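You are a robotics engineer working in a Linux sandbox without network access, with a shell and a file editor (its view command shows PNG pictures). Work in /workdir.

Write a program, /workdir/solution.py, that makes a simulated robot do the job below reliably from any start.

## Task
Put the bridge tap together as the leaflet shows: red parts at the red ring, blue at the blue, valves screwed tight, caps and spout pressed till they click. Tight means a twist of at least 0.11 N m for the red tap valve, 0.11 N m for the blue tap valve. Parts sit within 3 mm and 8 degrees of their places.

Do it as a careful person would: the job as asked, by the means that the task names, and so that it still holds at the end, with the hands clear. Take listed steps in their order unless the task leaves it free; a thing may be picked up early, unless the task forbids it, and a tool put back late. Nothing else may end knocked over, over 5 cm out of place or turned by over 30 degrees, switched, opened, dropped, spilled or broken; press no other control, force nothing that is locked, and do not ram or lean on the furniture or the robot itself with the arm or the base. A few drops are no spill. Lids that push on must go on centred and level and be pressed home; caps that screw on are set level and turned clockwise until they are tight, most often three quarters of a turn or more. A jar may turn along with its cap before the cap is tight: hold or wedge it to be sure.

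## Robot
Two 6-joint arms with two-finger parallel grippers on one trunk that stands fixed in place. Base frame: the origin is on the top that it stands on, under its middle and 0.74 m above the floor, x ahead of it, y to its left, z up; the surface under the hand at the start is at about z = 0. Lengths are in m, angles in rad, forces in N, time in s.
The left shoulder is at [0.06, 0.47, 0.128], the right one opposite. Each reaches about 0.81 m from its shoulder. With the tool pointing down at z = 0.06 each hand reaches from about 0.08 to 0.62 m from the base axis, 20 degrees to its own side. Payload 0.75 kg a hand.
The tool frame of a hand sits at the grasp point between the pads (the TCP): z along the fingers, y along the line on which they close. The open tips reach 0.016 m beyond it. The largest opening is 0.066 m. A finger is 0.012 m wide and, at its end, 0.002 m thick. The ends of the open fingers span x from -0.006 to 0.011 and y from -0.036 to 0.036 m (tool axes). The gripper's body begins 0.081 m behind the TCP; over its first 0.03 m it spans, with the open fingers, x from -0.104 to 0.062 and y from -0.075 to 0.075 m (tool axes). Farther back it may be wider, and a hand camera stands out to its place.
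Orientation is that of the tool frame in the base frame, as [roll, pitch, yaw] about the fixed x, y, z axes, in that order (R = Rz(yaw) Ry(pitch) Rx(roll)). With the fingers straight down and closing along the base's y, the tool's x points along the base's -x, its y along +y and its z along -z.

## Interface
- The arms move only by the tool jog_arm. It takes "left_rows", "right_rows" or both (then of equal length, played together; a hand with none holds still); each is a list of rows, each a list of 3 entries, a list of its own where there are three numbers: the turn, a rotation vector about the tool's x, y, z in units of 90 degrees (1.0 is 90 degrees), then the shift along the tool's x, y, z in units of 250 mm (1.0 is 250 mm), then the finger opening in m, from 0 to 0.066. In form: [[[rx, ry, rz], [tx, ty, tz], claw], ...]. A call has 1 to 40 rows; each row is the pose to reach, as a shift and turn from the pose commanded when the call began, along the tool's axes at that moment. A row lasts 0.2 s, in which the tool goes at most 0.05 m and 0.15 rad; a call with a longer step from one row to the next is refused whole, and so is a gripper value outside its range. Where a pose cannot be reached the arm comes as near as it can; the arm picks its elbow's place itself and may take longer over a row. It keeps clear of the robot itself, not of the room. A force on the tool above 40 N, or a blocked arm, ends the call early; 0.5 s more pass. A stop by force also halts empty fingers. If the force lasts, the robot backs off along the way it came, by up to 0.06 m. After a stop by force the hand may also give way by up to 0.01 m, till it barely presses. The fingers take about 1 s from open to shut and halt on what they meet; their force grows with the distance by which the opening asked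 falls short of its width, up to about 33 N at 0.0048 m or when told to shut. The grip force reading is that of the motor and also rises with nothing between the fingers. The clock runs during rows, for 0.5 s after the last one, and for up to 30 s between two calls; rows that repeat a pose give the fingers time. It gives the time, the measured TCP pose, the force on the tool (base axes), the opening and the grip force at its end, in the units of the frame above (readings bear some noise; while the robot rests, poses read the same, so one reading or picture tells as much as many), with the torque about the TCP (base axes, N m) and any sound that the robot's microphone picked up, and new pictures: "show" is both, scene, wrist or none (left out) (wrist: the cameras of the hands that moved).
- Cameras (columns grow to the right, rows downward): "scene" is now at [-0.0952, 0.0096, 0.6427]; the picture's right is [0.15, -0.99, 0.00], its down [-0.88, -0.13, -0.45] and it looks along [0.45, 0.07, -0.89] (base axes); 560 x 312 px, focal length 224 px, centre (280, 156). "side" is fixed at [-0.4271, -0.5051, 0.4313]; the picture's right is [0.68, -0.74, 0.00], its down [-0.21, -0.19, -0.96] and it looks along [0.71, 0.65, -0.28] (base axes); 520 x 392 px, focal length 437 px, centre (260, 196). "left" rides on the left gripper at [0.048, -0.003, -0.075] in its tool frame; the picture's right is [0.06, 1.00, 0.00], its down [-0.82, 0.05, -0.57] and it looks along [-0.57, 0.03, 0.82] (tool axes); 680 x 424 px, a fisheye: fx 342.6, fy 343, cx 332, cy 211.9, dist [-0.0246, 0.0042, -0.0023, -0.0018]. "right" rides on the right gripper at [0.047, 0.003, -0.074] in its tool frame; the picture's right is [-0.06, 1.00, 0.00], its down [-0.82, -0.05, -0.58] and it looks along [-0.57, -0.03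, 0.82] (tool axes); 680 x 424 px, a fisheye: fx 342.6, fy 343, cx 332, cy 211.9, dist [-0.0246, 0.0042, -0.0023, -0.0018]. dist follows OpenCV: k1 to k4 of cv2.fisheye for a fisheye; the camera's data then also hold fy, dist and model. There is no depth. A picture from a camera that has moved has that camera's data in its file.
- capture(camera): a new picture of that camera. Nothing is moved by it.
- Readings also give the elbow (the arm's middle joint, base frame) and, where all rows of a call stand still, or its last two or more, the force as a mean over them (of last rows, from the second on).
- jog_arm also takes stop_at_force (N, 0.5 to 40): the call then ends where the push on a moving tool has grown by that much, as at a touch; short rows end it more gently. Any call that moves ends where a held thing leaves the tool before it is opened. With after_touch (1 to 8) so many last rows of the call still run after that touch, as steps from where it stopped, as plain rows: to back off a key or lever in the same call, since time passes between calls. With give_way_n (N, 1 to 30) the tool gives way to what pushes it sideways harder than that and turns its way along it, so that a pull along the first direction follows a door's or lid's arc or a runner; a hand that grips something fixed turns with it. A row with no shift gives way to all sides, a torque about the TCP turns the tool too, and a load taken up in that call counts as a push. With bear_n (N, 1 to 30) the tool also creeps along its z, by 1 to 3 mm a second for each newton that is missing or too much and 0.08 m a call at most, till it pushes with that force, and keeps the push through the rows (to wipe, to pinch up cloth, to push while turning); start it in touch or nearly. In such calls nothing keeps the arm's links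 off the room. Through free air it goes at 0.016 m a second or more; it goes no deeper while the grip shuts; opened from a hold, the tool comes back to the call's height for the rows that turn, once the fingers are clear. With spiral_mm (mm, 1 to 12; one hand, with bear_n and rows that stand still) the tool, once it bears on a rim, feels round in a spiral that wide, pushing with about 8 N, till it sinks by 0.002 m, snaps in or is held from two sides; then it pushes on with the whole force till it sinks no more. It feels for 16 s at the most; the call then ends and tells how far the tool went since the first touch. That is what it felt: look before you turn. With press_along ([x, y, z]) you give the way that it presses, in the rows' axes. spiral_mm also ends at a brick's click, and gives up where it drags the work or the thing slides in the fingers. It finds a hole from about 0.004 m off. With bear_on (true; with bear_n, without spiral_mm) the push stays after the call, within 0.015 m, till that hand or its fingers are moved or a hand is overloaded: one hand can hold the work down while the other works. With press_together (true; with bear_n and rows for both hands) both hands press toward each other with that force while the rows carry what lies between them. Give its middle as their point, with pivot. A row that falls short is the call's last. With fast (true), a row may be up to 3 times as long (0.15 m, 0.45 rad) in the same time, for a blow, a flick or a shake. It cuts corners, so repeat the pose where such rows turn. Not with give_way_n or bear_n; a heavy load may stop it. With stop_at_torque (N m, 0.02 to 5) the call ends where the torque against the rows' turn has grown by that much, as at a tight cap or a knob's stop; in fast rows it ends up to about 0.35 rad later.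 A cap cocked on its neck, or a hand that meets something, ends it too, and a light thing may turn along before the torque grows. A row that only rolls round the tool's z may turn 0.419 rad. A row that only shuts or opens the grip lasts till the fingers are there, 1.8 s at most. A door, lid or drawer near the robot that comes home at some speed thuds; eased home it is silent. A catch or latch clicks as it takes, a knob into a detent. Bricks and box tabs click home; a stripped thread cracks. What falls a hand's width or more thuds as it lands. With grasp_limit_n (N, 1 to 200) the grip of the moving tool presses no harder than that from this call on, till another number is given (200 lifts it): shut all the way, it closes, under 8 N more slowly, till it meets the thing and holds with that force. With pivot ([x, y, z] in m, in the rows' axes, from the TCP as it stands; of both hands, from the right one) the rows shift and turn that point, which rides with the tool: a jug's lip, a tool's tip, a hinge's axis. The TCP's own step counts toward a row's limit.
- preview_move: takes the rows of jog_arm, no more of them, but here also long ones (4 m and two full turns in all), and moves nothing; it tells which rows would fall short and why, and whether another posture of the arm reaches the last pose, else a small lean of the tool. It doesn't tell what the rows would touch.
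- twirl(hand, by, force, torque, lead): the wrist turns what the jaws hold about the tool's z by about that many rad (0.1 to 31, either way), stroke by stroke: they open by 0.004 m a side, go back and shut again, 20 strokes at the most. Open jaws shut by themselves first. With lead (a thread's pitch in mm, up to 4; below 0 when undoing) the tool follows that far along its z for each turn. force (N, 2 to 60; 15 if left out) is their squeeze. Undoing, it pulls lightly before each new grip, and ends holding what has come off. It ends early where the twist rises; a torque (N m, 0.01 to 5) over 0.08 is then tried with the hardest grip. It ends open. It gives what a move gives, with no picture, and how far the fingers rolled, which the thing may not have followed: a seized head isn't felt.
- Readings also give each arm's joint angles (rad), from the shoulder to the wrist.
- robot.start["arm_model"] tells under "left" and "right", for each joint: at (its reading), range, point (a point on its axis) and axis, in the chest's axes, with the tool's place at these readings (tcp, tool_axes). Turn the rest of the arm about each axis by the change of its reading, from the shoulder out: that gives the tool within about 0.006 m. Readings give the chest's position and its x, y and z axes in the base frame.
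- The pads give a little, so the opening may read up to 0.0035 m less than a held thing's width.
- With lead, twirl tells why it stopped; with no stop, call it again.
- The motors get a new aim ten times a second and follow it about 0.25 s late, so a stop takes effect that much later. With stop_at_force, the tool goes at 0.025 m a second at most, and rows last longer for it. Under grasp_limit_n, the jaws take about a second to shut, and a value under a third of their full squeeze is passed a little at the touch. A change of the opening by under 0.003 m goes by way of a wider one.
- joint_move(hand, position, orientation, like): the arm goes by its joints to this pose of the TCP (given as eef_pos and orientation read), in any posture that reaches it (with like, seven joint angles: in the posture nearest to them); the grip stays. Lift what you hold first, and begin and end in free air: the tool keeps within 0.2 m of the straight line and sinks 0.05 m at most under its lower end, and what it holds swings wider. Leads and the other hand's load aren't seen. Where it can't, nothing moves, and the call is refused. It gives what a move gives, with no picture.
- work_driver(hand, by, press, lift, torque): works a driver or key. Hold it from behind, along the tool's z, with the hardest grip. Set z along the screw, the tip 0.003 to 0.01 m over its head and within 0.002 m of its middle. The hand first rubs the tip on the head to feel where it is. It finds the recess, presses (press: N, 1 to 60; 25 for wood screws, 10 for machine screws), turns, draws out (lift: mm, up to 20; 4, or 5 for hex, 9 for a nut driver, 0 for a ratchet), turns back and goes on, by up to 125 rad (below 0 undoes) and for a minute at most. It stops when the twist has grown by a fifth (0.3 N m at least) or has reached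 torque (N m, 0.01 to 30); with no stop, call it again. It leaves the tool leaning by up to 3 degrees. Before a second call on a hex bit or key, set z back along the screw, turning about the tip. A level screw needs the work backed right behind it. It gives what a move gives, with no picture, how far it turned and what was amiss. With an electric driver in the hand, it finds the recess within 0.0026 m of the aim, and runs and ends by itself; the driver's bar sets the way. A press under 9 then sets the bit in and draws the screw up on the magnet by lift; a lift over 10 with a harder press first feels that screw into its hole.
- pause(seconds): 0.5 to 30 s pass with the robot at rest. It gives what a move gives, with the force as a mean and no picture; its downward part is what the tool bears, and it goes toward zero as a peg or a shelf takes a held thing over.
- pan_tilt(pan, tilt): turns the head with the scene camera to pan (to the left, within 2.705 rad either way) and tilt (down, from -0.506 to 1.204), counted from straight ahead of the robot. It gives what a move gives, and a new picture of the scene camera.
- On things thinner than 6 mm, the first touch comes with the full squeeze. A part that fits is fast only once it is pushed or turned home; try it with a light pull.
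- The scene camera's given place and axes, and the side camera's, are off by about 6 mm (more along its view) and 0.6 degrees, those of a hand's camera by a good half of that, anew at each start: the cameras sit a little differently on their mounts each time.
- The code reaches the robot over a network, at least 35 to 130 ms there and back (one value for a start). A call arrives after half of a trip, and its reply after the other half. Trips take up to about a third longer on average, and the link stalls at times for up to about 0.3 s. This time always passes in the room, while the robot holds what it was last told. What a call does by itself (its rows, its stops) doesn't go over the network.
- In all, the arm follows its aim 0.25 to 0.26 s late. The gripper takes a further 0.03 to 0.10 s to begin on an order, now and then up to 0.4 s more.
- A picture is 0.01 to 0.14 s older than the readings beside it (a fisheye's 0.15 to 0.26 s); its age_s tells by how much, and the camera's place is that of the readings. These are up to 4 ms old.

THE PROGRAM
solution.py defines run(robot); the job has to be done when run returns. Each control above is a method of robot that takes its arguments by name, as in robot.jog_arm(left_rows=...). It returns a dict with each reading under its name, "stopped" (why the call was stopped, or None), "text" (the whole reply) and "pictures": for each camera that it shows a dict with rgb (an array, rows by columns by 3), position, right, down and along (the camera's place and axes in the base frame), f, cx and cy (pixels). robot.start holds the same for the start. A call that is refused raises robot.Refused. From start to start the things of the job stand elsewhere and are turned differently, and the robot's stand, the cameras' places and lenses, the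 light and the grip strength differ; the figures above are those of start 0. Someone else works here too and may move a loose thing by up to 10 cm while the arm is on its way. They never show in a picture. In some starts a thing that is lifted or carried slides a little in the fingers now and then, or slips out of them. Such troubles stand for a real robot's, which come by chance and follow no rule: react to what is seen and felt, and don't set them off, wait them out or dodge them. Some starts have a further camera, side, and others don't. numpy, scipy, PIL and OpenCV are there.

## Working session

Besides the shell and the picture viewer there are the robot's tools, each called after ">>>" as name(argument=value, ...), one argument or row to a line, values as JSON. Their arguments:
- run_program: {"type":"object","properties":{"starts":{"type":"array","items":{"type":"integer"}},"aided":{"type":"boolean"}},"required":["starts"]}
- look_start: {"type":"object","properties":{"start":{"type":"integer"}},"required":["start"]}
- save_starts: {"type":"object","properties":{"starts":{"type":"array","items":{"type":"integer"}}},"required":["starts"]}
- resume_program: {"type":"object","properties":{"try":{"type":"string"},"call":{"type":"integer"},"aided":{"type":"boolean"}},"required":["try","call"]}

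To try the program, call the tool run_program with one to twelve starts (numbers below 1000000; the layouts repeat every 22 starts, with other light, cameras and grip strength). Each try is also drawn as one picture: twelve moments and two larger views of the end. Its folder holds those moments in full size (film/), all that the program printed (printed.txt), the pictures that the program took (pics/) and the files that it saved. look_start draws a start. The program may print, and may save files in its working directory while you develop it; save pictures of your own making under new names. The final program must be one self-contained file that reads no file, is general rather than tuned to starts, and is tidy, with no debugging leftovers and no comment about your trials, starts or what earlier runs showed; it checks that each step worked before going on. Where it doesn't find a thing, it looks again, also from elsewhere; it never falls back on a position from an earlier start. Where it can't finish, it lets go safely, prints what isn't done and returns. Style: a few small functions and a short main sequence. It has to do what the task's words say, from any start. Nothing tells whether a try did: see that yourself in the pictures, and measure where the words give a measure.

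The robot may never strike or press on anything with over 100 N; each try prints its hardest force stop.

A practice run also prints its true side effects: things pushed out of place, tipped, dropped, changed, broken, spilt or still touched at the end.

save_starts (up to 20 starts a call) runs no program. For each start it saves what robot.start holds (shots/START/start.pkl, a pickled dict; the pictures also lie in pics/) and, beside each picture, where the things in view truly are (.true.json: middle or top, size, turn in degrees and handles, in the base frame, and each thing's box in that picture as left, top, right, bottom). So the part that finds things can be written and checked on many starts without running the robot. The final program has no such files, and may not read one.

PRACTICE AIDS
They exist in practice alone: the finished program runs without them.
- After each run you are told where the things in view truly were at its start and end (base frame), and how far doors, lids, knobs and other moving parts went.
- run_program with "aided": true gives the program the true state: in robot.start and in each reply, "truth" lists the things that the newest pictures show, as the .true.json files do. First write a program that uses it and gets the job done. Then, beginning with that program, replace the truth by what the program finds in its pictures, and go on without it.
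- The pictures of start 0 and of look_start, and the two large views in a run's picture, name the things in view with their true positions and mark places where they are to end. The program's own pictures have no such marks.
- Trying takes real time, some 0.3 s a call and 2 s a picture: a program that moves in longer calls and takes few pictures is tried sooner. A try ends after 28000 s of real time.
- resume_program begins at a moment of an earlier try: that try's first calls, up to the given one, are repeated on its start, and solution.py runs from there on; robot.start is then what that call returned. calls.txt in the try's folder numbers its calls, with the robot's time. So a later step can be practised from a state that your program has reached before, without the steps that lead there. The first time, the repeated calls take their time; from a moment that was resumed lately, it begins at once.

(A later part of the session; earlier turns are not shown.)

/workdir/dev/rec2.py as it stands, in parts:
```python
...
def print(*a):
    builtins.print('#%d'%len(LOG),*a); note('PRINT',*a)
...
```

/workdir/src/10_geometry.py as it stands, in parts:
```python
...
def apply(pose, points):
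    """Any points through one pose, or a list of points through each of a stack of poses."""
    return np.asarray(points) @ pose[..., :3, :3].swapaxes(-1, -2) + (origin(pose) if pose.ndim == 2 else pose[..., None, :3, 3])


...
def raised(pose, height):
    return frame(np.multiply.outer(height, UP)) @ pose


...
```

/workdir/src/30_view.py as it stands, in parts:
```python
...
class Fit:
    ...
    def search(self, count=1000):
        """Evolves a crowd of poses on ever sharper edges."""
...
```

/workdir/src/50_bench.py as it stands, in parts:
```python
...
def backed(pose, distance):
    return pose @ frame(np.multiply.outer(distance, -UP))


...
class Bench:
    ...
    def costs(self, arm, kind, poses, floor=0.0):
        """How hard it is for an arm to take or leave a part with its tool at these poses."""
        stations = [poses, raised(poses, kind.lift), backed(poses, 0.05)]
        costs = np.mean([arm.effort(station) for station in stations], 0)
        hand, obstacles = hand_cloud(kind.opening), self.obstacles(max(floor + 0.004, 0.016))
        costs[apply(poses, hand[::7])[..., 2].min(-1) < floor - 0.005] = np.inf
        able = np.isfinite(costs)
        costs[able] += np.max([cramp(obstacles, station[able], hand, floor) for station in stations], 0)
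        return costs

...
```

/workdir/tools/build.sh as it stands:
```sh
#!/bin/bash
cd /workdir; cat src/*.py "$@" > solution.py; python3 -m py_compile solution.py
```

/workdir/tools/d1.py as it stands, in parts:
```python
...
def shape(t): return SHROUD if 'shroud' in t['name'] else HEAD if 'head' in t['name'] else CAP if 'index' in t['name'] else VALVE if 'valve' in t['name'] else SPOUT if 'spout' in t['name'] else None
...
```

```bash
    """Searches with the hands' cameras where the scene camera may not see."""
    spots = []
    for place in [origin(bench.body), *lattice((0.15, -0.25, 0), (0.45, 0.4, 0), 0.3)]:
        for view in bench.look_twice(bench.nearest_arm(place), place, 0.22):
            spots += [spot for spot in spots_left(bench, view) if length(spot.place - place) < 0.25]
    inspect(bench, spots)


def find(bench, kind, colour):
    """The loose parts of a kind and colour; if none is known, they are searched for."""
    for search in (None, survey, look_around):
        if search:
            search(bench)
        if parts := [part for part in bench.parts if part.kind is kind and part.colour in (colour, "grey")]:
            return parts
    raise Trouble(f"no loose {kind.name} is in sight")
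E
cat > src/70_work.py <<'E'


# ---------------------------------------------------------------- taking and moving parts

def rests(bench, kind):
    """Poses in which a part can be left for a new grip: on a free level spot, or for the spout loosely in its socket."""
    turns = products(about("z", circle(12)), about("y", DEG * np.array([90] if kind is SPOUTS else [0, 80, 90])))
    turns = raised(turns, -apply(turns, kind.shape.cloud)[..., 2].min(1))
    poses = products(frame(lattice((0.1, -0.35, 0.005), (0.45, 0.5, 0.005), 0.035)), turns)
    gaps = bench.obstacles(-1).query(apply(poses, kind.shape.cloud[::11]), distance_upper_bound=0.03)[0]
    free = np.random.default_rng(0).permutation(poses[np.isinf(gaps).all(1)])[:150]
    return np.r_[raised(bench.body @ SOCKET @ kind.seats[0], 0.008) @ about("z", circle(24)), free[:20]] if kind is SPOUTS else free


def plan(bench, part, place):
    """The cost, arm and grasp of the best way to bring a part to a place; and a pose to leave it in first, or None."""
    kind = part.kind

    def costs(poses, floor=0.0):
        return np.array([bench.costs(arm, kind, poses[:, None] @ kind.grasps, floor) for arm in bench.arms])

    take = costs(part.pose[None], part.cloud[:, 2].min())
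    put = costs(bench.body @ place @ kind.seats).min(1, keepdims=True) + (kind.tilts / (0.35 if kind is HEADS else 0.6)) ** 2
    total, stops = take + put, [None]
    if total.min() > 14:
        bench.parts.remove(part)
        stops += list(rests(bench, kind))
        between = costs(np.array(stops[1:]), 0.005)
        bench.parts.append(part)
        onward = (between + put).min((0, 2), keepdims=True).clip(0, 30) + 3 * lean(np.array(stops[1:]))[:, None]
        total = np.concatenate([total, 10 + take + between + onward / 2], 1)
    arm, stop, grasp = np.unravel_index(total.argmin(), total.shape)
    return total.min(), part, bench.arms[arm], kind.grasps[grasp], stops[stop]


def pick(bench, arm, part, grasp):
    """Takes a last look, grips the part and lifts it."""
    kind = part.kind
    arm.claw = kind.opening
    bench.travel(arm, backed(part.pose @ grasp, 0.05))
    fit = Fit([arm.look()], kind.shape, part.pose, (3, 3, 2, 0.5, 0.5, 2))
    bench.parts.remove(part)
    if fit.quality < 0.25:
        raise Trouble(f"the {kind.name} is no longer where it was")
    grip = fit.pose @ grasp
    arm.line(backed(grip, 0.025))
    arm.correct()
    arm.line(grip, 0.012)
    if length(arm.lag) > 0.0025:
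        arm.correct()
        arm.line(grip)
    width = arm.grip(0)
    if not -0.008 < width - kind.width < 0.004:
        raise Trouble(f"the fingers did not close well on the {kind.name}")
    arm.load = Part(kind, part.colour, inverse(arm.pose) @ fit.pose)
    arm.load.pose[1, 3] -= apply(arm.load.pose, origin(grasp))[1]
    arm.line(raised(grip, kind.lift), 0.007)
    arm.look_at_load((2, 0.7, 1.5, 1, 2.5, 2))


def let_go(arm):
    """Opens the fingers a little and draws the hand back."""
    arm.load = None
    arm.grip(min(arm.reading("grip_width") + 0.016, OPEN))
    arm.goal, arm.trim = arm.joints, np.zeros(3)
    arm.line(backed(arm.pose, 0.05), 0.012)


def lower(arm, goal, heights, force):
    """Goes down through heights over a goal till the load bears with some force or clicks. Gives the height reached."""
    for height in heights:
        arm.line(raised(goal, height), 0.003)
        if clicked(arm) or arm.lag[2] > 0.002 and arm.reading("force")[2] > force:
            break
    return (origin(arm.pose) - origin(goal))[2]


def clicked(arm):
    return "snap" in arm.reply["text"] or "click" in arm.reply["text"]


def set_down(bench, arm, rest):
    """Leaves the load on the bench and notes how it has come to lie."""
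    part, goal = dataclasses.replace(arm.load, pose=rest), rest @ inverse(arm.load.pose)
    bench.travel(arm, raised(goal, 0.03))
    lower(arm, goal, np.arange(0.008, -0.012, -0.003), 7)
    let_go(arm)
    inspect(bench, [Spot(part.colour, part.middle)])


# ---------------------------------------------------------------- putting parts on

def sight(bench, arm, seats):
    """Brings the load over the best of some seats on the body, and gives that seat's pose as the hand's camera sees it."""
    kind = arm.load.kind
    goals = bench.body @ seats @ inverse(arm.load.pose)
    costs = bench.costs(arm, kind, goals) + 0.3 * length(difference(goals, arm.pose))
    if costs.min() > 24:
        raise Trouble(f"the {kind.name} can't be put on as it is held")
    seat, goal = seats[costs.argmin()], goals[costs.argmin()]
    top = seat @ frame((kind.lift - 0.016) * UP)
    shifts = np.outer(np.arange(-0.04, 0.12, 0.008), unit(np.cross(UP, goal[:3, 1])))
    poses = products(frame(shifts), raised(goal, kind.lift + np.array([0, 0.02, 0.04])))
    costs = arm.effort(poses) + cramp(bench.obstacles(), poses, arm.cloud, 0) + length(origin(poses) - origin(goal)) / 0.04
    bench.travel(arm, poses[np.argmin(costs + abs(origin(inverse(poses) @ bench.body @ top)[:, 0] - 0.034) / 0.008)])
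    view = arm.look_at_load((1, 0.5, 1, 0.7, 1.5, 1))
    whole = Fit([view], bench.tap, bench.body, (2.5, 2.5, 1.5, 0.5, 0.5, 1), bench.body @ top)
    if whole.quality < 0.22:
        bench.body_seen = False
        raise Trouble("the tap's body is no longer where it was")
    near = Shape([tube for tube in bench.tap.tubes if length(origin(tube.poses[-1]) - origin(top)) < 0.036])
    return Fit([view], near, whole.pose, (1, 1, 0.7, 0.3, 0.3, 0.3), whole.pose @ top).pose @ seat


def thread_on(bench, arm, seats, press=True):
    """Lowers the load onto its seat. Where it meets a rim it is lifted and tried where the way in is then most likely."""
    kind = arm.load.kind
    offsets = np.random.default_rng(0).normal(size=(600, 3)) * (0.002, 0.002, 0)
    covered, chances = np.exp(-(length(offsets - offsets[:, None]) / 0.0016) ** 4), np.ones(len(offsets))
    for attempt in range(18):
        if attempt % 3 == 0:
            seated = sight(bench, arm, seats) @ inverse(arm.load.pose)
            arm.line(raised(seated, max((origin(arm.pose) - origin(seated))[2], kind.lift) - 0.002))
        goal = frame(offsets[np.argmax(covered @ chances)] * (attempt > 0)) @ seated
        arm.line(raised(goal, kind.entry + 0.008), 0.006)
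        arm.correct(0.6)
        height = lower(arm, goal, kind.entry + np.arange(0.003, -0.013, -0.003), 8)
        chances *= 1 - 0.8 * np.exp(-(length(offsets - (origin(arm.pose) - origin(seated)) * (1, 1, 0)) / 0.0016) ** 4)
        if height < kind.entry - 0.005 and not clicked(arm):
            end, force = (0, 7) if not press else (-0.025, 22) if kind.clicks else (-0.006, 10)
            height = lower(arm, goal, np.r_[np.arange(height - arm.lag[2] - 0.004, end, -0.004), end], force)
        if clicked(arm) or height < 0.008 and not (kind.clicks and press):
            return
        arm.line(raised(goal, kind.entry + 0.014), 0.008)
    raise Trouble(f"the {kind.name} does not go on")


def screw_tight(bench, place):
    """Turns a valve by its hexagon, a third of a turn at a time, till it takes well over the twist that is asked."""
    hexagon = place @ frame(0.027 * UP)
    starts = pointing(origin(bench.body @ hexagon), circle(24))
    strokes = starts[:, None] @ about("z", np.linspace(0, STROKE, 9))
    costs = np.array([bench.costs(arm, VALVES, strokes).max(1) for arm in bench.arms])
    if not np.isfinite(costs.min()):
        raise Trouble("no hand reaches the valve from above")
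    arm = bench.arms[costs.min(1).argmin()]
    start = starts[costs.min(0).argmin()]
    arm.claw = VALVES.opening
    bench.travel(arm, raised(start, 0.05))
    seen = Fit([arm.look()], bench.tap, bench.body, (2.5, 2.5, 1.5, 0.5, 0.5, 1), bench.body @ place)
    start = frame(origin(seen.pose @ hexagon) - origin(start)) @ start
    arm.line(raised(start, 0.02))
    arm.correct()
    arm.line(start, 0.01)
    for _ in range(18):
        if abs(arm.grip(0) - 0.022) > 0.005:
            raise Trouble("the fingers did not close on the valve's hexagon")
        if not turn(arm, STROKE, 0.13, 0.15) and not turn(arm, 0.4, 0.03, 0.3):
            return let_go(arm)
        arm.grip(VALVES.opening)
        arm.follow(arm.paced([arm.goal, arm.solve(start)]))
    raise Trouble("the valve does not get tight")


def turn(arm, angle, pace, torque):
    """Turns the hand clockwise. Tells whether it went all the way without meeting that torque."""
    arm.follow(arm.goal + np.outer(np.linspace(0, angle, int(angle / pace) + 1)[1:], np.eye(6)[5]), stop_at_torque=torque)
    return "torque" not in (arm.reply["stopped"] or "")


def confirm(bench, arm, part, seats):
    """Checks from two sides that a part is on one of its seats, and adds it to the tap."""
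    shape = part.kind.shape
    views = bench.look_twice(arm, apply(bench.body @ seats[0], shape.middle), 0.09 + shape.size / 2)
    for view in views:
        seen = Fit([view], bench.tap, bench.body, (3, 3, 2, 0.7, 0.7, 1), bench.body @ seats[0])
        if seen.quality > 0.33:
            bench.learn(arm, seen)
        view.pose = inverse(seen.pose) @ view.pose
    fit = Fit(views, shape, seats[0], (1, 1, 3, 2, 2, 6))
    miss = difference(fit.pose, seats[0])
    if fit.quality < 0.15:
        raise Trouble(f"the {part.kind.name} is not seen on the tap")
    bench.tap = Shape(bench.tap.tubes + [tube.moved(seats[0] @ about("z", miss[5])) for tube in shape.tubes], BODY.boxes)


def install(bench, kind, colour, place):
    """Brings one part to its place on the body, by way of new grips where one won't do."""
    for _ in range(5):
        cost, part, arm, grasp, rest = min((plan(bench, part, place) for part in find(bench, kind, colour)), key=lambda way: way[0])
        if cost > 60:
            raise Trouble(f"no hand can take the {kind.name} as it lies")
        pick(bench, arm, part, grasp)
        if rest is None:
            break
        if origin(rest)[2] < 0.05:
            set_down(bench, arm, rest)
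        else:
            thread_on(bench, arm, inverse(bench.body) @ rest[None], press=False)
            let_go(arm)
            bench.parts.append(Part(kind, "grey", raised(rest, -0.006)))
    else:
        raise Trouble(f"the {kind.name} can't be got into a good grip")
    seats = place @ kind.seats
    thread_on(bench, arm, seats)
    part.pose = arm.pose @ arm.load.pose
    let_go(arm)
    bench.parts.append(part)
    if kind is VALVES:
        screw_tight(bench, place)
        seats = raised(seats, -0.006)
    confirm(bench, max(bench.arms, key=lambda arm: length(arm.goal - PARKED)), part, seats)
    bench.parts.remove(part)


def recover(bench):
    """Puts down what is held and frees the hands."""
    for arm in bench.arms:
        if arm.load:
            poses = np.array([pose for pose in rests(bench, arm.load.kind) if origin(pose)[2] < 0.05])
            costs = bench.costs(arm, arm.load.kind, poses @ inverse(arm.load.pose), 0.005) + 3 * lean(poses)
            set_down(bench, arm, poses[costs.argmin()])
        elif arm.claw < OPEN and not np.allclose(arm.goal, PARKED):
            let_go(arm)


def persist(bench, step, *details):
    """Does a step; after trouble it frees the hands, looks the bench over and tries again. Tells whether it worked."""
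    for attempt in range(5):
        try:
            if attempt:
                recover(bench)
                bench.parts = []
            step(bench, *details)
            return True
        except (Trouble, bench.robot.Refused) as trouble:
            print(f"Trouble: {trouble}.")
    return False


STROKE = 2 * np.pi / 3
STEPS = [(kind, colour, post) for kind in KINDS[:4] for colour, post in POSTS.items()] + [(SPOUTS, "middle", SOCKET)]


def run(robot):
    bench = Bench(robot)
    get_ready(bench)
    left = list(itertools.dropwhile(lambda step: persist(bench, install, *step), STEPS))
    persist(bench, recover)
    persist(bench, Bench.park)
    print("Not done: " + ", ".join(f"{colour} {kind.name}" for kind, colour, _ in left) if left else "The tap is together.")
E
python3 - <<'E'
p='/workdir/src/50_bench.py'; s=open(p).read()
s=s.replace("self.walls = np.zeros((0, 3))","self.walls, self.body_seen = np.zeros((0, 3)), False"); open(p,'w').write(s)
p='/workdir/src/22_models.py'; s=open(p).read()
s=s.replace("BOARD = Shape(","RING = Shape([lathe([(20, -20), (20, -8)])])\nBOARD = Shape(",1); open(p,'w').write(s)
E
cat > dev/rec2.py <<'E'


# ======================= dev harness
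import pickle, builtins, time, traceback, sys
np.set_printoptions(precision=1, suppress=True, linewidth=200)
NPIC={}; LOG=[]; FITS=[]; OUT=open('out.txt','w'); KEEP={}; VIEWS={}; CUR={}
def note(*a): builtins.print(*a,file=OUT,flush=True)
def print(*a):
    builtins.print('#%d'%len(LOG),*a); note('PRINT',*a)
def pstr(p): return '%s lean %.1f@%.0f yaw %.1f'%(origin(p)*1e3,lean(p)/DEG,bearing(p[:,2])/DEG,bearing(p[:,0])/DEG)
def dstr(d): return '%s %s'%(d[:3]*1e3,np.degrees(d[3:]))
SKIP=('stops so far','time_s','left_','right_','chest','head pan','left joints','right joints')
class Rec:
    def __init__(s, robot):
        s.r=robot; s.start=robot.start; s.Refused=robot.Refused
        LOG.append(('start',{},robot.start))
    def __getattr__(s,name):
        f=getattr(s.r,name)
        def g(**k):
            if len(LOG)>MAXCALLS: raise RuntimeError('too many calls')
            out=f(**k)
            for c,p in out.get('pictures',{}).items(): NPIC[c]=NPIC.get(c,0)+1; p['id']='%s%d'%(c[0].upper(),NPIC[c]); p['call']=len(LOG)
            LOG.append((name,k,{**out,'pictures':{c:{a:b for a,b in p.items() if a!='rgb'} for c,p in out.get('pictures',{}).items()}}))
            h=k.get('hand') or ('left' if 'left_rows' in k else 'right' if 'right_rows' in k else None)
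            extra=[l for l in out['text'].split('\n') if not l.startswith(SKIP)] if h else ''
            opts={a:b for a,b in k.items() if not a.endswith('rows') and a not in('position','orientation','like','hand')}
            if h:
                A=CUR['bench'].arms[h=='right']; A.reply=out
                note('  #%d t%.0f'%(len(LOG)-1,out['time_s']),name[:5]*(name!='jog_arm'),h[0],len(k.get(h+'_rows',())),opts or '',origin(A.pose)*1e3,'lag',A.lag*1e3,'F',np.array(out[h+'_force']),'Tz',out[h+'_ft_torque'][2],'w%.1f'%(out[h+'_grip_width']*1e3),extra or '')
            else: note('  #%d'%(len(LOG)-1),name,*[p['id'] for p in out.get('pictures',{}).values()],'heard' in out['text'] and out['text'][out['text'].index('heard'):][:30] or '')
            return out
        return g
_vinit=View.__init__
def vinit(self,picture,pose):
    _vinit(self,picture,pose); VIEWS[picture.get('id')]=({a:b for a,b in picture.items() if a!='rgb'},pose)
View.__init__=vinit
SHAPES={globals()[n]:n for n in 'BODY BOARD VALVE SHROUD HEAD CAP SPOUT SPOUT_ON_STAND'.split()}
TN=dict(VALVE='tap valve',SHROUD='shroud',HEAD='head',CAP='index',SPOUT='spout',BODY='body')
def truth_near(name,p,call):
    T=[t for t in LOG[call][2].get('truth') or [] if TN.get(name,'?') in t['name']]
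    if not T: return ''
    t=min(T,key=lambda t:length(p-t['centre'])); return 'TRUE d%s yaw %s tilt %s z %s'%((p-t['centre'])*1e3,t['yaw'],t['tilt'],t['foot_top_z'][0])
_finit=Fit.__init__
def finit(self,views,shape,*a,**k):
    _finit(self,views,shape,*a,**k); fr=sys._getframe(1)
    while fr.f_code.co_name.startswith('<'): fr=fr.f_back
    who=fr.f_code.co_name; name=SHAPES.get(shape,'tap'); ids=[v.lens['id'] for v in views]
    FITS.append(dict(ids=ids,label=who+' '+name,q=self.quality,pix=[self.contour(v)[0].astype(np.float32) for v in views],pose=self.pose,cams=[v.pose for v in views],guess=self.guess,pivot=self.pivot,spread=self.spread))
    if who not in('recognise','find_fixture'):
        note('   fit',who,name,*ids,'q%.2f'%self.quality,pstr(self.pose),'chg',dstr(self.change*self.spread),truth_near(name,apply(self.pose,shape.middle),views[-1].lens['call']) if name in TN else '')
Fit.__init__=finit
_likeness=likeness
def likeness(fit,spots):
    e=_likeness(fit,spots); FITS[-1]['e']=e; return e
_recognise=recognise
def recognise(views,spots,height):
    n=len(FITS); p=_recognise(views,spots,height); F=sorted([f for f in FITS[n:] if 'e' in f],key=lambda f:-f['e']); last=FITS[-1]; del FITS[n:]; FITS.append(last if 'e' not in last else F[0])
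    KEEP.setdefault('rec',[]).append(dict(ids=[v.lens['id'] for v in views],free=[np.packbits(v.free>0) for v in views],spots=[(s.colour,s.place,s.pixels.astype(np.int16)) for s in spots],height=height))
    note('   RECOG',*[v.lens['id'] for v in views],spots[0].colour,'h%.0f'%(height*1e3),p and (p.kind.name+' '+pstr(p.pose)+' q%.2f '%FITS[-1]['q']+truth_near(SHAPES[p.kind.shape],p.middle,views[-1].lens['call'])),*['|%s %d q%.2f e%d'%(f['label'][10:],lean(f['pose'])/DEG,f['q'],f['e']) for f in F[:4]])
    return p
def traced(name,show):
    f=globals()[name]
    def g(*a,**k):
        note('==',name,show(*a) if show else ''); return f(*a,**k)
    globals()[name]=g
for n in 'survey look_around set_down thread_on screw_tight confirm recover'.split(): traced(n,None)
traced('install',lambda b,k,c,p:c+' '+k.name)
traced('pick',lambda b,a,p,g:'%s %s %s grasp z%.0f az%.0f tilt%.0f'%(a.name,p.kind.name,pstr(p.pose),g[2,3]*1e3,bearing(g[:,1])/DEG-90,180-lean(g)/DEG))
_plan=plan
def plan(*a):
    t=time.process_time(); w=_plan(*a); note('   PLAN cost %.1f'%w[0],w[2].name,w[4] is not None and pstr(w[4]),'cpu %.0f'%(time.process_time()-t)); return w
_binit=Bench.__init__
def binit(self,robot): _binit(self,robot); CUR['bench']=self
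Bench.__init__=binit
MAXCALLS=1300
main=run
def run(robot):
    r=Rec(robot); t=time.process_time()
    try: main(r)
    except Exception: note(traceback.format_exc()); builtins.print(traceback.format_exc()[-300:])
    finally:
        note('cpu',time.process_time()-t); B=CUR['bench']; KEEP['state']=B.state; KEEP['mount']=[a.mount for a in B.arms]
        pickle.dump(dict(log=LOG,fits=FITS,views=VIEWS,keep=KEEP),open('log.pkl','wb'))
E
tools/build.sh dev/rec2.py; cd tools; export OMP_NUM_THREADS=1; cat > g1.py <<'E'
from lib import *
import time
from multiprocessing import Pool
def truth(s):
    T={}
    for f in glob.glob(f'/workdir/shots/{s}/pics/*.true.json')+glob.glob(f'/workdir/shots/{s+22}/pics/*.true.json'):
        for t in json.load(open(f))['things']:
            if 'size' in t and not any(k[0]==t['name'] and length(np.subtract(k[1],t['centre']))<.045 for k in T): T[(t['name'],tuple(t['centre']))]=t
    return list(T.values())
def make(s):
    class R: start=pickle.load(open(f'/workdir/shots/{s}/start.pkl','rb'))
    B=Bench(R); rng=np.random.default_rng(s)
    for t in truth(s):
        n=t['name']; c=np.array(t['centre']); y=t['yaw']*DEG
        if 'body' in n: B.state[18:]=*c[:2],y
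        elif 'board' in n and t['size'][2]<.05: B.fixtures[BOARD]=on_table(*c[:2],y)
        elif 'leaflet' in n: B.walls=apply(on_table(*c[:2],y),lattice((-.21,-.096,0),(.42,-.06,.27),.012))
        elif 'spout' in n: P=frame([*c[:2],.014],y*UP)@frame([0,.0535,0]); B.fixtures[STAND]=P; B.parts.append(Part(SPOUTS,'grey',P))
        else:
            for k,K in (('tap valve',VALVES),('shroud',SHROUDS),('head',HEADS),('index',CAPS)):
                if k in n:
                    b=rng.uniform(0,6.3); P=frame(c,b*UP)@about('y',t['tilt']*DEG)@about('z',(y-b+np.pi/4)*(K is HEADS))@frame(-K.shape.middle)
                    B.parts.append(Part(K,n.split()[0] if K.coloured else 'grey',P))
    return B
def work(s):
    B=make(s); out=[]; t0=time.time()
    for K,col,pl in STEPS:
        ps=[p for p in B.parts if p.kind is K and p.colour in(col,'grey')]
        if not ps: out.append('-'); continue
        for _ in range(3):
            c,p,a,g,rest=min((plan(B,p,pl) for p in ps),key=lambda w:w[0])
            out.append('%s%s%.0f/t%.0f'%(K.name[0] if K is not HEADS else 'h',a.name[0].upper(),c,180-lean(g)/DEG)+('z%.0faz%.0f'%(g[2,3]*1e3,bearing(g[:,1])/DEG-90) if K is SPOUTS else '')+('>%.0f'%(lean(rest)/DEG) if rest is not None else ''))
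            if rest is None: break
            p.pose=rest
        B.parts.remove(p); B.tap=Shape(B.tap.tubes+[t.moved(raised(pl@K.seats[0],-.006*(K is VALVES))) for t in K.shape.tubes],BODY.boxes)
    print(s,*out,'%.0fs'%(time.time()-t0),flush=True)
if __name__=='__main__':
    with Pool(2) as p: p.map(work,eval(sys.argv[1]),1)
E
timeout 550 python3 g1.py '[0,13,15,19]'
```

```text
0 vL1/t10 vL1/t0 sL1/t10 sL1/t0 hL2/t10 hL1/t0 cR1/t10 cL3/t30 sR6/t30z80az-135 85s
13 vL3/t30 vL1/t10 sL3/t30 sL1/t10 hL5/t20 hL2/t10 cR1/t0 cR4/t40 sR2/t30z80az-105 163s
15 vL1/t10 vL6/t70 sL1/t10 sL0/t0 hL2/t10 hL1/t0 cR5/t50 cL2/t20 sR6/t50z78az-165 126s
19 vL2/t20 vL1/t0 sL1/t10 sL1/t0 hL2/t10 hL1/t0 cR20/t120>80 cR3/t40 cR3/t30 sR12/t30z110az-90>0 sL6/t0z112az-255 214s
```

```bash
cd /workdir && python3 - <<'E'
p='/workdir/src/50_bench.py'; s=open(p).read()
s=s.replace('''        stations = [poses, raised(poses, kind.lift), backed(poses, 0.05)]
''','''        distinct, index = np.unique(poses.round(6).reshape(-1, 4, 4) + 0, axis=0, return_inverse=True)
        stations = [distinct, raised(distinct, kind.lift), backed(distinct, 0.05)]
''').replace("costs[apply(poses, hand[::7])","costs[apply(distinct, hand[::7])").replace('''for station in stations], 0)
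        return costs
''','''for station in stations], 0)
        return costs[index].reshape(poses.shape[:-2])
''')
open(p,'w').write(s)
E
tools/build.sh dev/rec2.py
```

```text
(no output)
```

>>> run_program(
  starts=[57,49],
  aided=true,
)

```text
start 57: the program ran to its end; ended at 4206 s after 1300 calls; force stops 2, the hardest at 46 N; side effects: none; picture: runs/021_start57/film.png
truly, at the start (base frame, m): bridge tap body middle [0.263, -0.034, 0.047], turned -122.0 degrees; valve shroud middle [0.335, 0.376, 0.022], turned 25.0 degrees; cross head middle [0.058, 0.308, 0.01], turned -28.0 degrees; valve shroud middle [0.399, 0.393, 0.022], turned 128.0 degrees; cross head middle [0.11, 0.195, 0.01], turned -82.0 degrees; red tap valve middle [0.473, 0.367, 0.05], turned -89.0 degrees; red index cap middle [0.311, -0.36, 0.017], turned -35.0 degrees; blue tap valve middle [0.422, 0.17, 0.05], turned -13.0 degrees; blue index cap middle [0.359, -0.327, 0.017], turned 176.0 degrees; swan neck spout middle [0.324, -0.419, 0.102], turned -98.0 degrees; bridge tap parts board middle [0.288, -0.374, 0.05], turned -98.0 degrees; bridge tap parts board middle [0.325, 0.275, 0.021], turned -90.0 degrees; bridge tap leaflet middle [0.614, -0.1, 0.133], turned -84.0 degrees
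truly, at the end (base frame, m): bridge tap body middle [0.232, 0.005, 0.047], turned -137.0 degrees; valve shroud middle [0.177, -0.047, 0.099], turned -37.0 degrees; cross head middle [0.058, 0.308, 0.01], turned -28.0 degrees; valve shroud middle [0.288, 0.054, 0.099], turned 140.0 degrees; cross head middle [0.177, -0.047, 0.122], turned -137.0 degrees; red tap valve middle [0.288, 0.055, 0.099], turned -166.0 degrees; red index cap middle [0.456, -0.22, 0.017], turned 23.0 degrees; blue tap valve middle [0.177, -0.046, 0.099], turned 41.0 degrees; blue index cap middle [0.447, -0.158, 0.017], turned -125.0 degrees; swan neck spout middle [0.572, -0.152, 0.1], turned 155.0 degrees; bridge tap parts board middle [0.326, 0.279, 0.021], turned -91.0 degrees; bridge tap leaflet middle [0.684, -0.072, 0.133], turned -67.0 degrees; bridge tap parts board middle [0.447, -0.249, 0.05], turned -40.0 degrees; brown spares box left lid wing middle [0.439, -0.709, 0.002], turned to 0.0 degrees (shut 90.0, open 0.0); brown spares box tuck flap middle [0.56, -0.618, 0.002], turned to -0.0 degrees (shut 90.0, open 0.0)
truly, parts that move: brown spares box left lid wing turns from 90 (shut) to 0 (open) degrees: 0 at the start, 0 to 0 on the way, 0 at the end; brown spares box tuck flap turns from 90 (shut) to 0 (open) degrees: -0 at the start, -0 to -0 on the way, -0 at the end; brown spares box lid turns from 90 (shut) to 0 (open) degrees: -0 at the start, -0 to -0 on the way, -0 at the end; brown spares box left back ear turns from 90 (shut) to 0 (open) degrees: 0 at the start, 0 to 0 on the way, 0 at the end; brown spares box back wall turns from 90 (shut) to 0 (open) degrees: -0 at the start, -0 to -0 on the way, -0 at the end
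#93 Trouble: the tap's body is no longer where it was.
#205 Trouble: the tap's body is no longer where it was.
#453 Trouble: the shroud is no longer where it was.
#515 Trouble: the tap's body is no longer where it was.
#657 Trouble: the left hand was held up.
#703 Trouble: the left hand was held up.
#755 Trouble: the left hand was held up.
#815 Trouble: the left hand was held up.
#1057 Trouble: no loose cross head is in sight.
#1192 Trouble: no loose cross head is in sight.
me}_rows": rows}, **options)
                 ~~~~~~~~~~~~~~~~~~^^^^^^^^^^^^^^^^^^^^^^^^^^^^^^^^^^^^^^^^^^
  File "solution.py", line 1243, in g
    if len(LOG)>MAXCALLS: raise RuntimeError('too many calls')
                          ^^^^^^^^^^^^^^^^^^^^^^^^^^^^^^^^^^^^
RuntimeError: too many calls

start 49: the program ran to its end; ended at 2519 s after 770 calls; force stops 3, the hardest at 41 N; side effects: none; picture: runs/021_start49/film.png
truly, at the start (base frame, m): bridge tap body middle [0.256, -0.034, 0.047], turned -94.0 degrees; valve shroud middle [0.332, 0.195, 0.022], turned 139.0 degrees; cross head middle [0.318, 0.396, 0.019], turned -94.0 degrees; valve shroud middle [0.236, 0.358, 0.022], turned 162.0 degrees; cross head middle [0.236, 0.16, 0.019], turned 71.0 degrees; red tap valve middle [0.497, 0.277, 0.041], turned 138.0 degrees; red index cap middle [0.208, -0.213, 0.017], turned -41.0 degrees; blue tap valve middle [0.442, 0.105, 0.041], turned 167.0 degrees; blue index cap middle [0.437, -0.159, 0.008], turned 86.0 degrees; swan neck spout middle [0.329, -0.394, 0.102], turned -98.0 degrees; bridge tap parts board middle [0.325, 0.275, 0.021], turned -90.0 degrees; bridge tap leaflet middle [0.596, -0.037, 0.133], turned -87.0 degrees; bridge tap parts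 board middle [0.293, -0.348, 0.05], turned -98.0 degrees
truly, at the end (base frame, m): bridge tap body middle [0.255, -0.032, 0.047], turned -94.0 degrees; valve shroud middle [0.332, 0.195, 0.022], turned 139.0 degrees; cross head middle [0.318, 0.396, 0.019], turned -94.0 degrees; valve shroud middle [0.236, 0.358, 0.022], turned 162.0 degrees; cross head middle [0.236, 0.16, 0.019], turned 71.0 degrees; red tap valve middle [0.26, 0.043, 0.099], turned 131.0 degrees; red index cap middle [0.179, -0.204, 0.008], turned 38.0 degrees; blue tap valve middle [0.25, -0.107, 0.099], turned 73.0 degrees; blue index cap middle [0.442, -0.149, 0.008], turned 66.0 degrees; swan neck spout middle [0.395, -0.256, 0.097], turned -120.0 degrees; bridge tap parts board middle [0.352, -0.316, 0.05], turned -49.0 degrees; bridge tap parts board middle [0.325, 0.275, 0.021], turned -90.0 degrees; brown spares box left lid wing middle [0.439, -0.709, 0.002], turned to 0.0 degrees (shut 90.0, open 0.0); brown spares box tuck flap middle [0.56, -0.618, 0.002], turned to -0.0 degrees (shut 90.0, open 0.0)
truly, parts that move: brown spares box left lid wing turns from 90 (shut) to 0 (open) degrees: 0 at the start, 0 to 0 on the way, 0 at the end; brown spares box tuck flap turns from 90 (shut) to 0 (open) degrees: -0 at the start, -0 to -0 on the way, -0 at the end; brown spares box lid turns from 90 (shut) to 0 (open) degrees: -0 at the start, -0 to -0 on the way, -0 at the end; brown spares box left back ear turns from 90 (shut) to 0 (open) degrees: 0 at the start, 0 to 0 on the way, 0 at the end; brown spares box right lid wing turns from 90 (shut) to 0 (open) degrees: 0 at the start, 0 to 0 on the way, 0 at the end
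#218 Trouble: the left hand was held up.
#599 Trouble: the left hand was held up.
#641 Trouble: the left hand was held up.
#683 Trouble: the left hand was held up.
#725 Trouble: the left hand was held up.
#767 Trouble: the left hand was held up.
#771 Not done: blue shroud, red shroud, blue cross head, red cross head, blue cap, red cap, middle spout
```

```bash
cd /workdir; cat > tools/o.sh <<'E'
#!/bin/bash
# o.sh START FROMCALL TOCALL [grep -v pattern]
d=$(ls -d /workdir/runs/*_start$1 | tail -1); python3 - "$d/out.txt" "$2" "$3" "${4:-}" <<'P' | cut -c1-${W:-260}
import sys,re
n=0
for l in open(sys.argv[1]):
    m=re.match(r' +#(\d+)',l)
    if m: n=int(m[1])
    if int(sys.argv[2])<=n<=int(sys.argv[3]) and not re.match(r' +#\d+ capture \S+ *$',l) and not (sys.argv[4] and re.search(sys.argv[4],l) and "['" not in l and '["' not in l):
        print(re.sub(r' +',' ',l.rstrip()).replace('[ ','[').replace(' ]',']'))
P
E
tools/o.sh 57 0 95 '^ +#'; grep -n "stopped\|reach" runs/021_start49/out.txt | cut -c1-330 | head -12
```

```text
 fit find_mount tap L1 q0.84 [-0.8 -2.8 -1.5] lean 0.2@-68 yaw -0.1 chg [-0.8 -2.8 -1.5] [0.2 0.1 -0.1]
 fit find_mount tap R1 q0.87 [3.5 -3.6 1.6] lean 0.1@-132 yaw -0.0 chg [3.5 -3.6 1.6] [0.1 -0.1 -0.]
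== install blue valve
== survey
 fit survey SPOUT S1 q0.46 [380.9 -425.2 16.8] lean 0.2@-163 yaw -97.9 chg [-0.1 0. -0.2] [0. 0. -0.1] TRUE d[3.9 1. 2.6] yaw -98.0 tilt 0 z 0.014
 fit measure_body BODY L2 q0.63 [261.5 -29.6 -5.3] lean 2.6@-4 yaw -118.0 chg [-1.7 -0.1 3.5] [0.2 1.1 -4.6] TRUE d[0.6 4.2 -5.3] yaw -122.0 tilt 0 z 0.0
 fit measure_body BODY L3 q0.66 [270.6 -33.9 2.2] lean 1.4@158 yaw -120.2 chg [5.5 1.5 -1.6] [0.3 -1.3 -0.6] TRUE d[6.6 0.6 2.3] yaw -122.0 tilt 0 z 0.0
 fit measure_body BODY L4 q0.64 [265.5 -36.2 1.8] lean 0.5@82 yaw -121.8 chg [-1.3 0.4 -0.5] [-0.2 -0.3 0.2] TRUE d[2.6 -1.8 1.9] yaw -122.0 tilt 0 z 0.0
 fit measure_body BODY L5 q0.64 [267.3 -35.6 -1.6] lean 0.3@117 yaw -121.2 chg [-1.2 1.2 1.7] [0.2 0.2 -0.2] TRUE d[4.2 -1.4 -1.5] yaw -122.0 tilt 0 z 0.0
 fit measure_body BODY R2 q0.60 [254.7 -9.8 5.9] lean 4.0@-82 yaw -122.4 chg [6.4 8.6 -0.8] [-1.5 -3.6 1.3] TRUE d[-7.9 20.9 5.9] yaw -122.0 tilt 0 z 0.0
 fit measure_body BODY R3 q0.65 [263.1 -37.6 0.9] lean 0.4@57 yaw -121.9 chg [-2.1 1.9 -0.3] [0.4 0.1 -0.2] TRUE d[0.3 -3.3 1.] yaw -122.0 tilt 0 z 0.0
 fit measure_body BODY R4 q0.55 [260.4 -37.2 -0.6] lean 0.1@-66 yaw -122.0 chg [-0. 2.4 0.9] [0.1 -0.1 0.] TRUE d[-2.6 -3.3 -0.5] yaw -122.0 tilt 0 z 0.0
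 fit measure_body BODY R5 q0.53 [262.7 -38.3 -2.7] lean 0.6@106 yaw -122.5 chg [1.6 0. 2.7] [-0.2 -0.6 0.4] TRUE d[-0.4 -3.8 -2.6] yaw -122.0 tilt 0 z 0.0
 #31 t112 r 23 [305.3 -389.7 153.7] lag [-27.1 -56. 17.4] F [9.4 1.6 3.6] Tz -0.02 w65.3 ['stopped in row 4 (right hand): the force on the tool passed its limit at 40 N (the readings are from after the stop); the commanded pose is now the measured one']
 RECOG L10 L11 blue h52 valve [421.8 165.4 11.2] lean 0.7@9 yaw -1.3 q0.51 TRUE d[0.4 -4.6 2.2] yaw -13.0 tilt 0 z 0.009 |VALVE 0 q0.51 e9705 |VALVE 0 q0.49 e9355 |CAP 177 q0.38 e5238 |CAP 138 q0.35 e5196
 RECOG L14 L15 grey h14 cross head [110.1 194.3 2.4] lean 0.0@-175 yaw 53.7 q0.37 TRUE d[0.1 -0.7 2.4] yaw -82.0 tilt 0 z 0.0 |HEAD 1 q0.38 e689 |HEAD 1 q0.38 e688 |HEAD 9 q0.35 e603 |HEAD 10 q0.37 e559
 RECOG L18 L19 grey h32 shroud [337.1 372.2 12.7] lean 0.0@90 yaw -0.1 q0.40 TRUE d[2.2 -4. 3.7] yaw 25.0 tilt 0 z 0.009 |SHROUD 1 q0.42 e1711 |SHROUD 1 q0.41 e1704 |SHROUD 8 q0.38 e1588 |SHROUD 21 q0.37 e1435
 RECOG L22 L23 red h54 valve [474.8 363. 10.5] lean 0.2@-69 yaw -0.4 q0.40 TRUE d[1.9 -4.3 1.5] yaw -89.0 tilt 0 z 0.009 |VALVE 0 q0.40 e13077 |VALVE 0 q0.42 e12996 |CAP 178 q0.42 e8688 |CAP 178 q0.42 e8676
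 RECOG L24 L25 grey h32 shroud [401.2 388.6 12.3] lean 0.0@-29 yaw 0.5 q0.47 TRUE d[2.3 -4.6 3.3] yaw 128.0 tilt 0 z 0.009 |SHROUD 0 q0.47 e1159 |SHROUD 0 q0.47 e1158 |SHROUD 5 q0.45 e1091 |SHROUD 20 q0.39 e928
 fit measure_fixture BOARD L26 L27 q0.49 [322.4 271.1 1.5] lean 0.8@151 yaw -90.3 chg [6.7 -5.6 0.4] [0.8 -0.5 -0.5]
 PLAN cost 3.1 left False cpu 1
== pick left valve [421.8 165.4 11.2] lean 0.7@9 yaw -1.3 grasp z47 az-75 tilt30
 fit pick VALVE L28 q0.50 [422.9 164. 10.4] lean 0.6@-9 yaw -1.4 chg [1.2 -1.4 -0.8] [0.2 -0.1 -0.1] TRUE d[1.5 -6.2 1.4] yaw -13.0 tilt 0 z 0.009
 fit look_at_load VALVE L29 q0.61 [421.8 166.4 52.5] lean 2.9@-29 yaw -0.4 chg [0.8 0. -1.7] [0.8 1.6 -1.6] TRUE d[1.6 -5.6 2.4] yaw -13.0 tilt 2 z 0.05
 fit look_at_load VALVE L29 q0.62 [421.8 166.5 52.5] lean 2.8@-29 yaw -0.4 chg [0.8 0. -1.8] [0.7 1.5 -1.5] TRUE d[1.6 -5.6 2.5] yaw -13.0 tilt 2 z 0.05
== thread_on
 fit look_at_load VALVE L30 q0.65 [220.5 -100.7 104.4] lean 0.3@-94 yaw 12.5 chg [0.2 0. -0.1] [-0.1 -0.1 0.2] TRUE d[-1.4 -3. 0.4] yaw 0.0 tilt 1 z 0.104
 fit look_at_load VALVE L30 q0.65 [220.5 -100.7 104.5] lean 0.3@-100 yaw 12.3 chg [0.2 0. -0.2] [-0. -0.1 0.5] TRUE d[-1.4 -2.9 0.5] yaw 0.0 tilt 1 z 0.104
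 fit sight BODY L30 q0.13 [258.4 -35.8 -0.6] lean 0.0@-70 yaw -122.4 chg [-2.8 1.7 -0.7] [0. 0. -0.3] TRUE d[2.4 -27.8 -0.5] yaw -127.0 tilt 0 z 0.0
PRINT Trouble: the tap's body is no longer where it was.
== recover
== set_down
244:  #217 t708  l 6  [456.1  79.3  23.8] lag [-6.6 -2.1 16.1] F [ 4.  -5.1 -0.1] Tz 0.01 w40.0 ['stopped in row 5 (left hand): the force on the tool passed its limit at 40 N (the readings are from after the stop); the commanded pose is now the measured one']
386:  #345 t1125  r 18  [ 415.9 -264.6  199.8] lag [-41.8  50.4  74.5] F [9.  3.1 7.3] Tz 0.1 w66.0 ['stopped in row 12 (right hand): the force on the tool passed its limit at 41 N (the readings are from after the stop); the commanded pose is now the measured one']
388:  #347 t1128  r 9  [ 437.7 -275.6  180.6] lag [-20.1  39.4  55.3] F [ 7.4 -1.6 -0.4] Tz 0.14 w66.0 ['stopped in row 6 (right hand): the force on the tool passed its limit at 41 N (the readings are from after the stop); the commanded pose is now the measured one']
555:  #497 t1528  r 16 {'stop_at_torque': 0.15} [ 250.3 -108.6  107.2] lag [ 0.8 -1.6 -5.6] F [1.3 2.  1.5] Tz -0.03 w23.4 ['stopped in row 16 (right hand): the torque grew by the amount asked; the commanded pose is now the measured one']
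560:  #502 t1542  r 16 {'stop_at_torque': 0.15} [ 248.3 -105.4  121. ] lag [-1.2  1.6  8.3] F [-0.9  0.9  0.8] Tz -0.11 w19.4 ['stopped in row 4 (right hand): the torque grew by the amount asked; the commanded pose is now the measured one']
565:  #507 t1552  r 16 {'stop_at_torque': 0.15} [ 249.  -107.1  117.9] lag [-0.5 -0.1  5.2] F [0.7 2.7 3. ] Tz -0.05 w19.4 ['stopped in row 5 (right hand): the torque grew by the amount asked; the commanded pose is now the measured one']
570:  #512 t1562  r 16 {'stop_at_torque': 0.15} [ 248.9 -107.2  117.2] lag [-0.6 -0.2  4.5] F [-0.3  2.6  1.2] Tz -0.14 w19.4 ['stopped in row 5 (right hand): the torque grew by the amount asked; the commanded pose is now the measured one']
571:  #513 t1564  r 13 {'stop_at_torque': 0.3} [ 248.9 -107.   117.3] lag [0.  0.2 0.1] F [0.9 2.1 0.6] Tz -0.06 w19.2 ['stopped in row 5 (right hand): the torque grew by the amount asked; the commanded pose is now the measured one']
661:  #586 t1728  l 16 {'stop_at_torque': 0.15} [259.4  43.1 107.7] lag [-1.4  0.7 -5.2] F [-1.7  5.   0.6] Tz -0.24 w21.1 ['stopped in row 3 (left hand): the torque grew by the amount asked; the commanded pose is now the measured one']
662:  #587 t1729  l 13 {'stop_at_torque': 0.3} [259.6  43.1 107.8] lag [ 0.2 -0.   0.1] F [-1.4  2.9  0.2] Tz -0.03 w21.1 ['stopped in row 5 (left hand): the torque grew by the amount asked; the commanded pose is now the measured one']
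682:  #598 t1750  l 6  [225.7 368.   49. ] lag [-8.2  8.7 19.6] F [-0.1  0.9  6.2] Tz -0.17 w54.0 ["left hand out of reach, approached as far as the arm can: row 2 (row 2: the arm would meet the robot's body; short by 0.009 m and 0.0 rad)"]
741:  #640 t1935  l 6  [225.7 367.2  48.9] lag [-8.3  7.8 19.1] F [0.7 1.4 6. ] Tz -0.12 w54.0 ["left hand out of reach, approached as far as the arm can: row 2 (row 2: the arm would meet the robot's body; short by 0.009 m and 0.0 rad)"]
```

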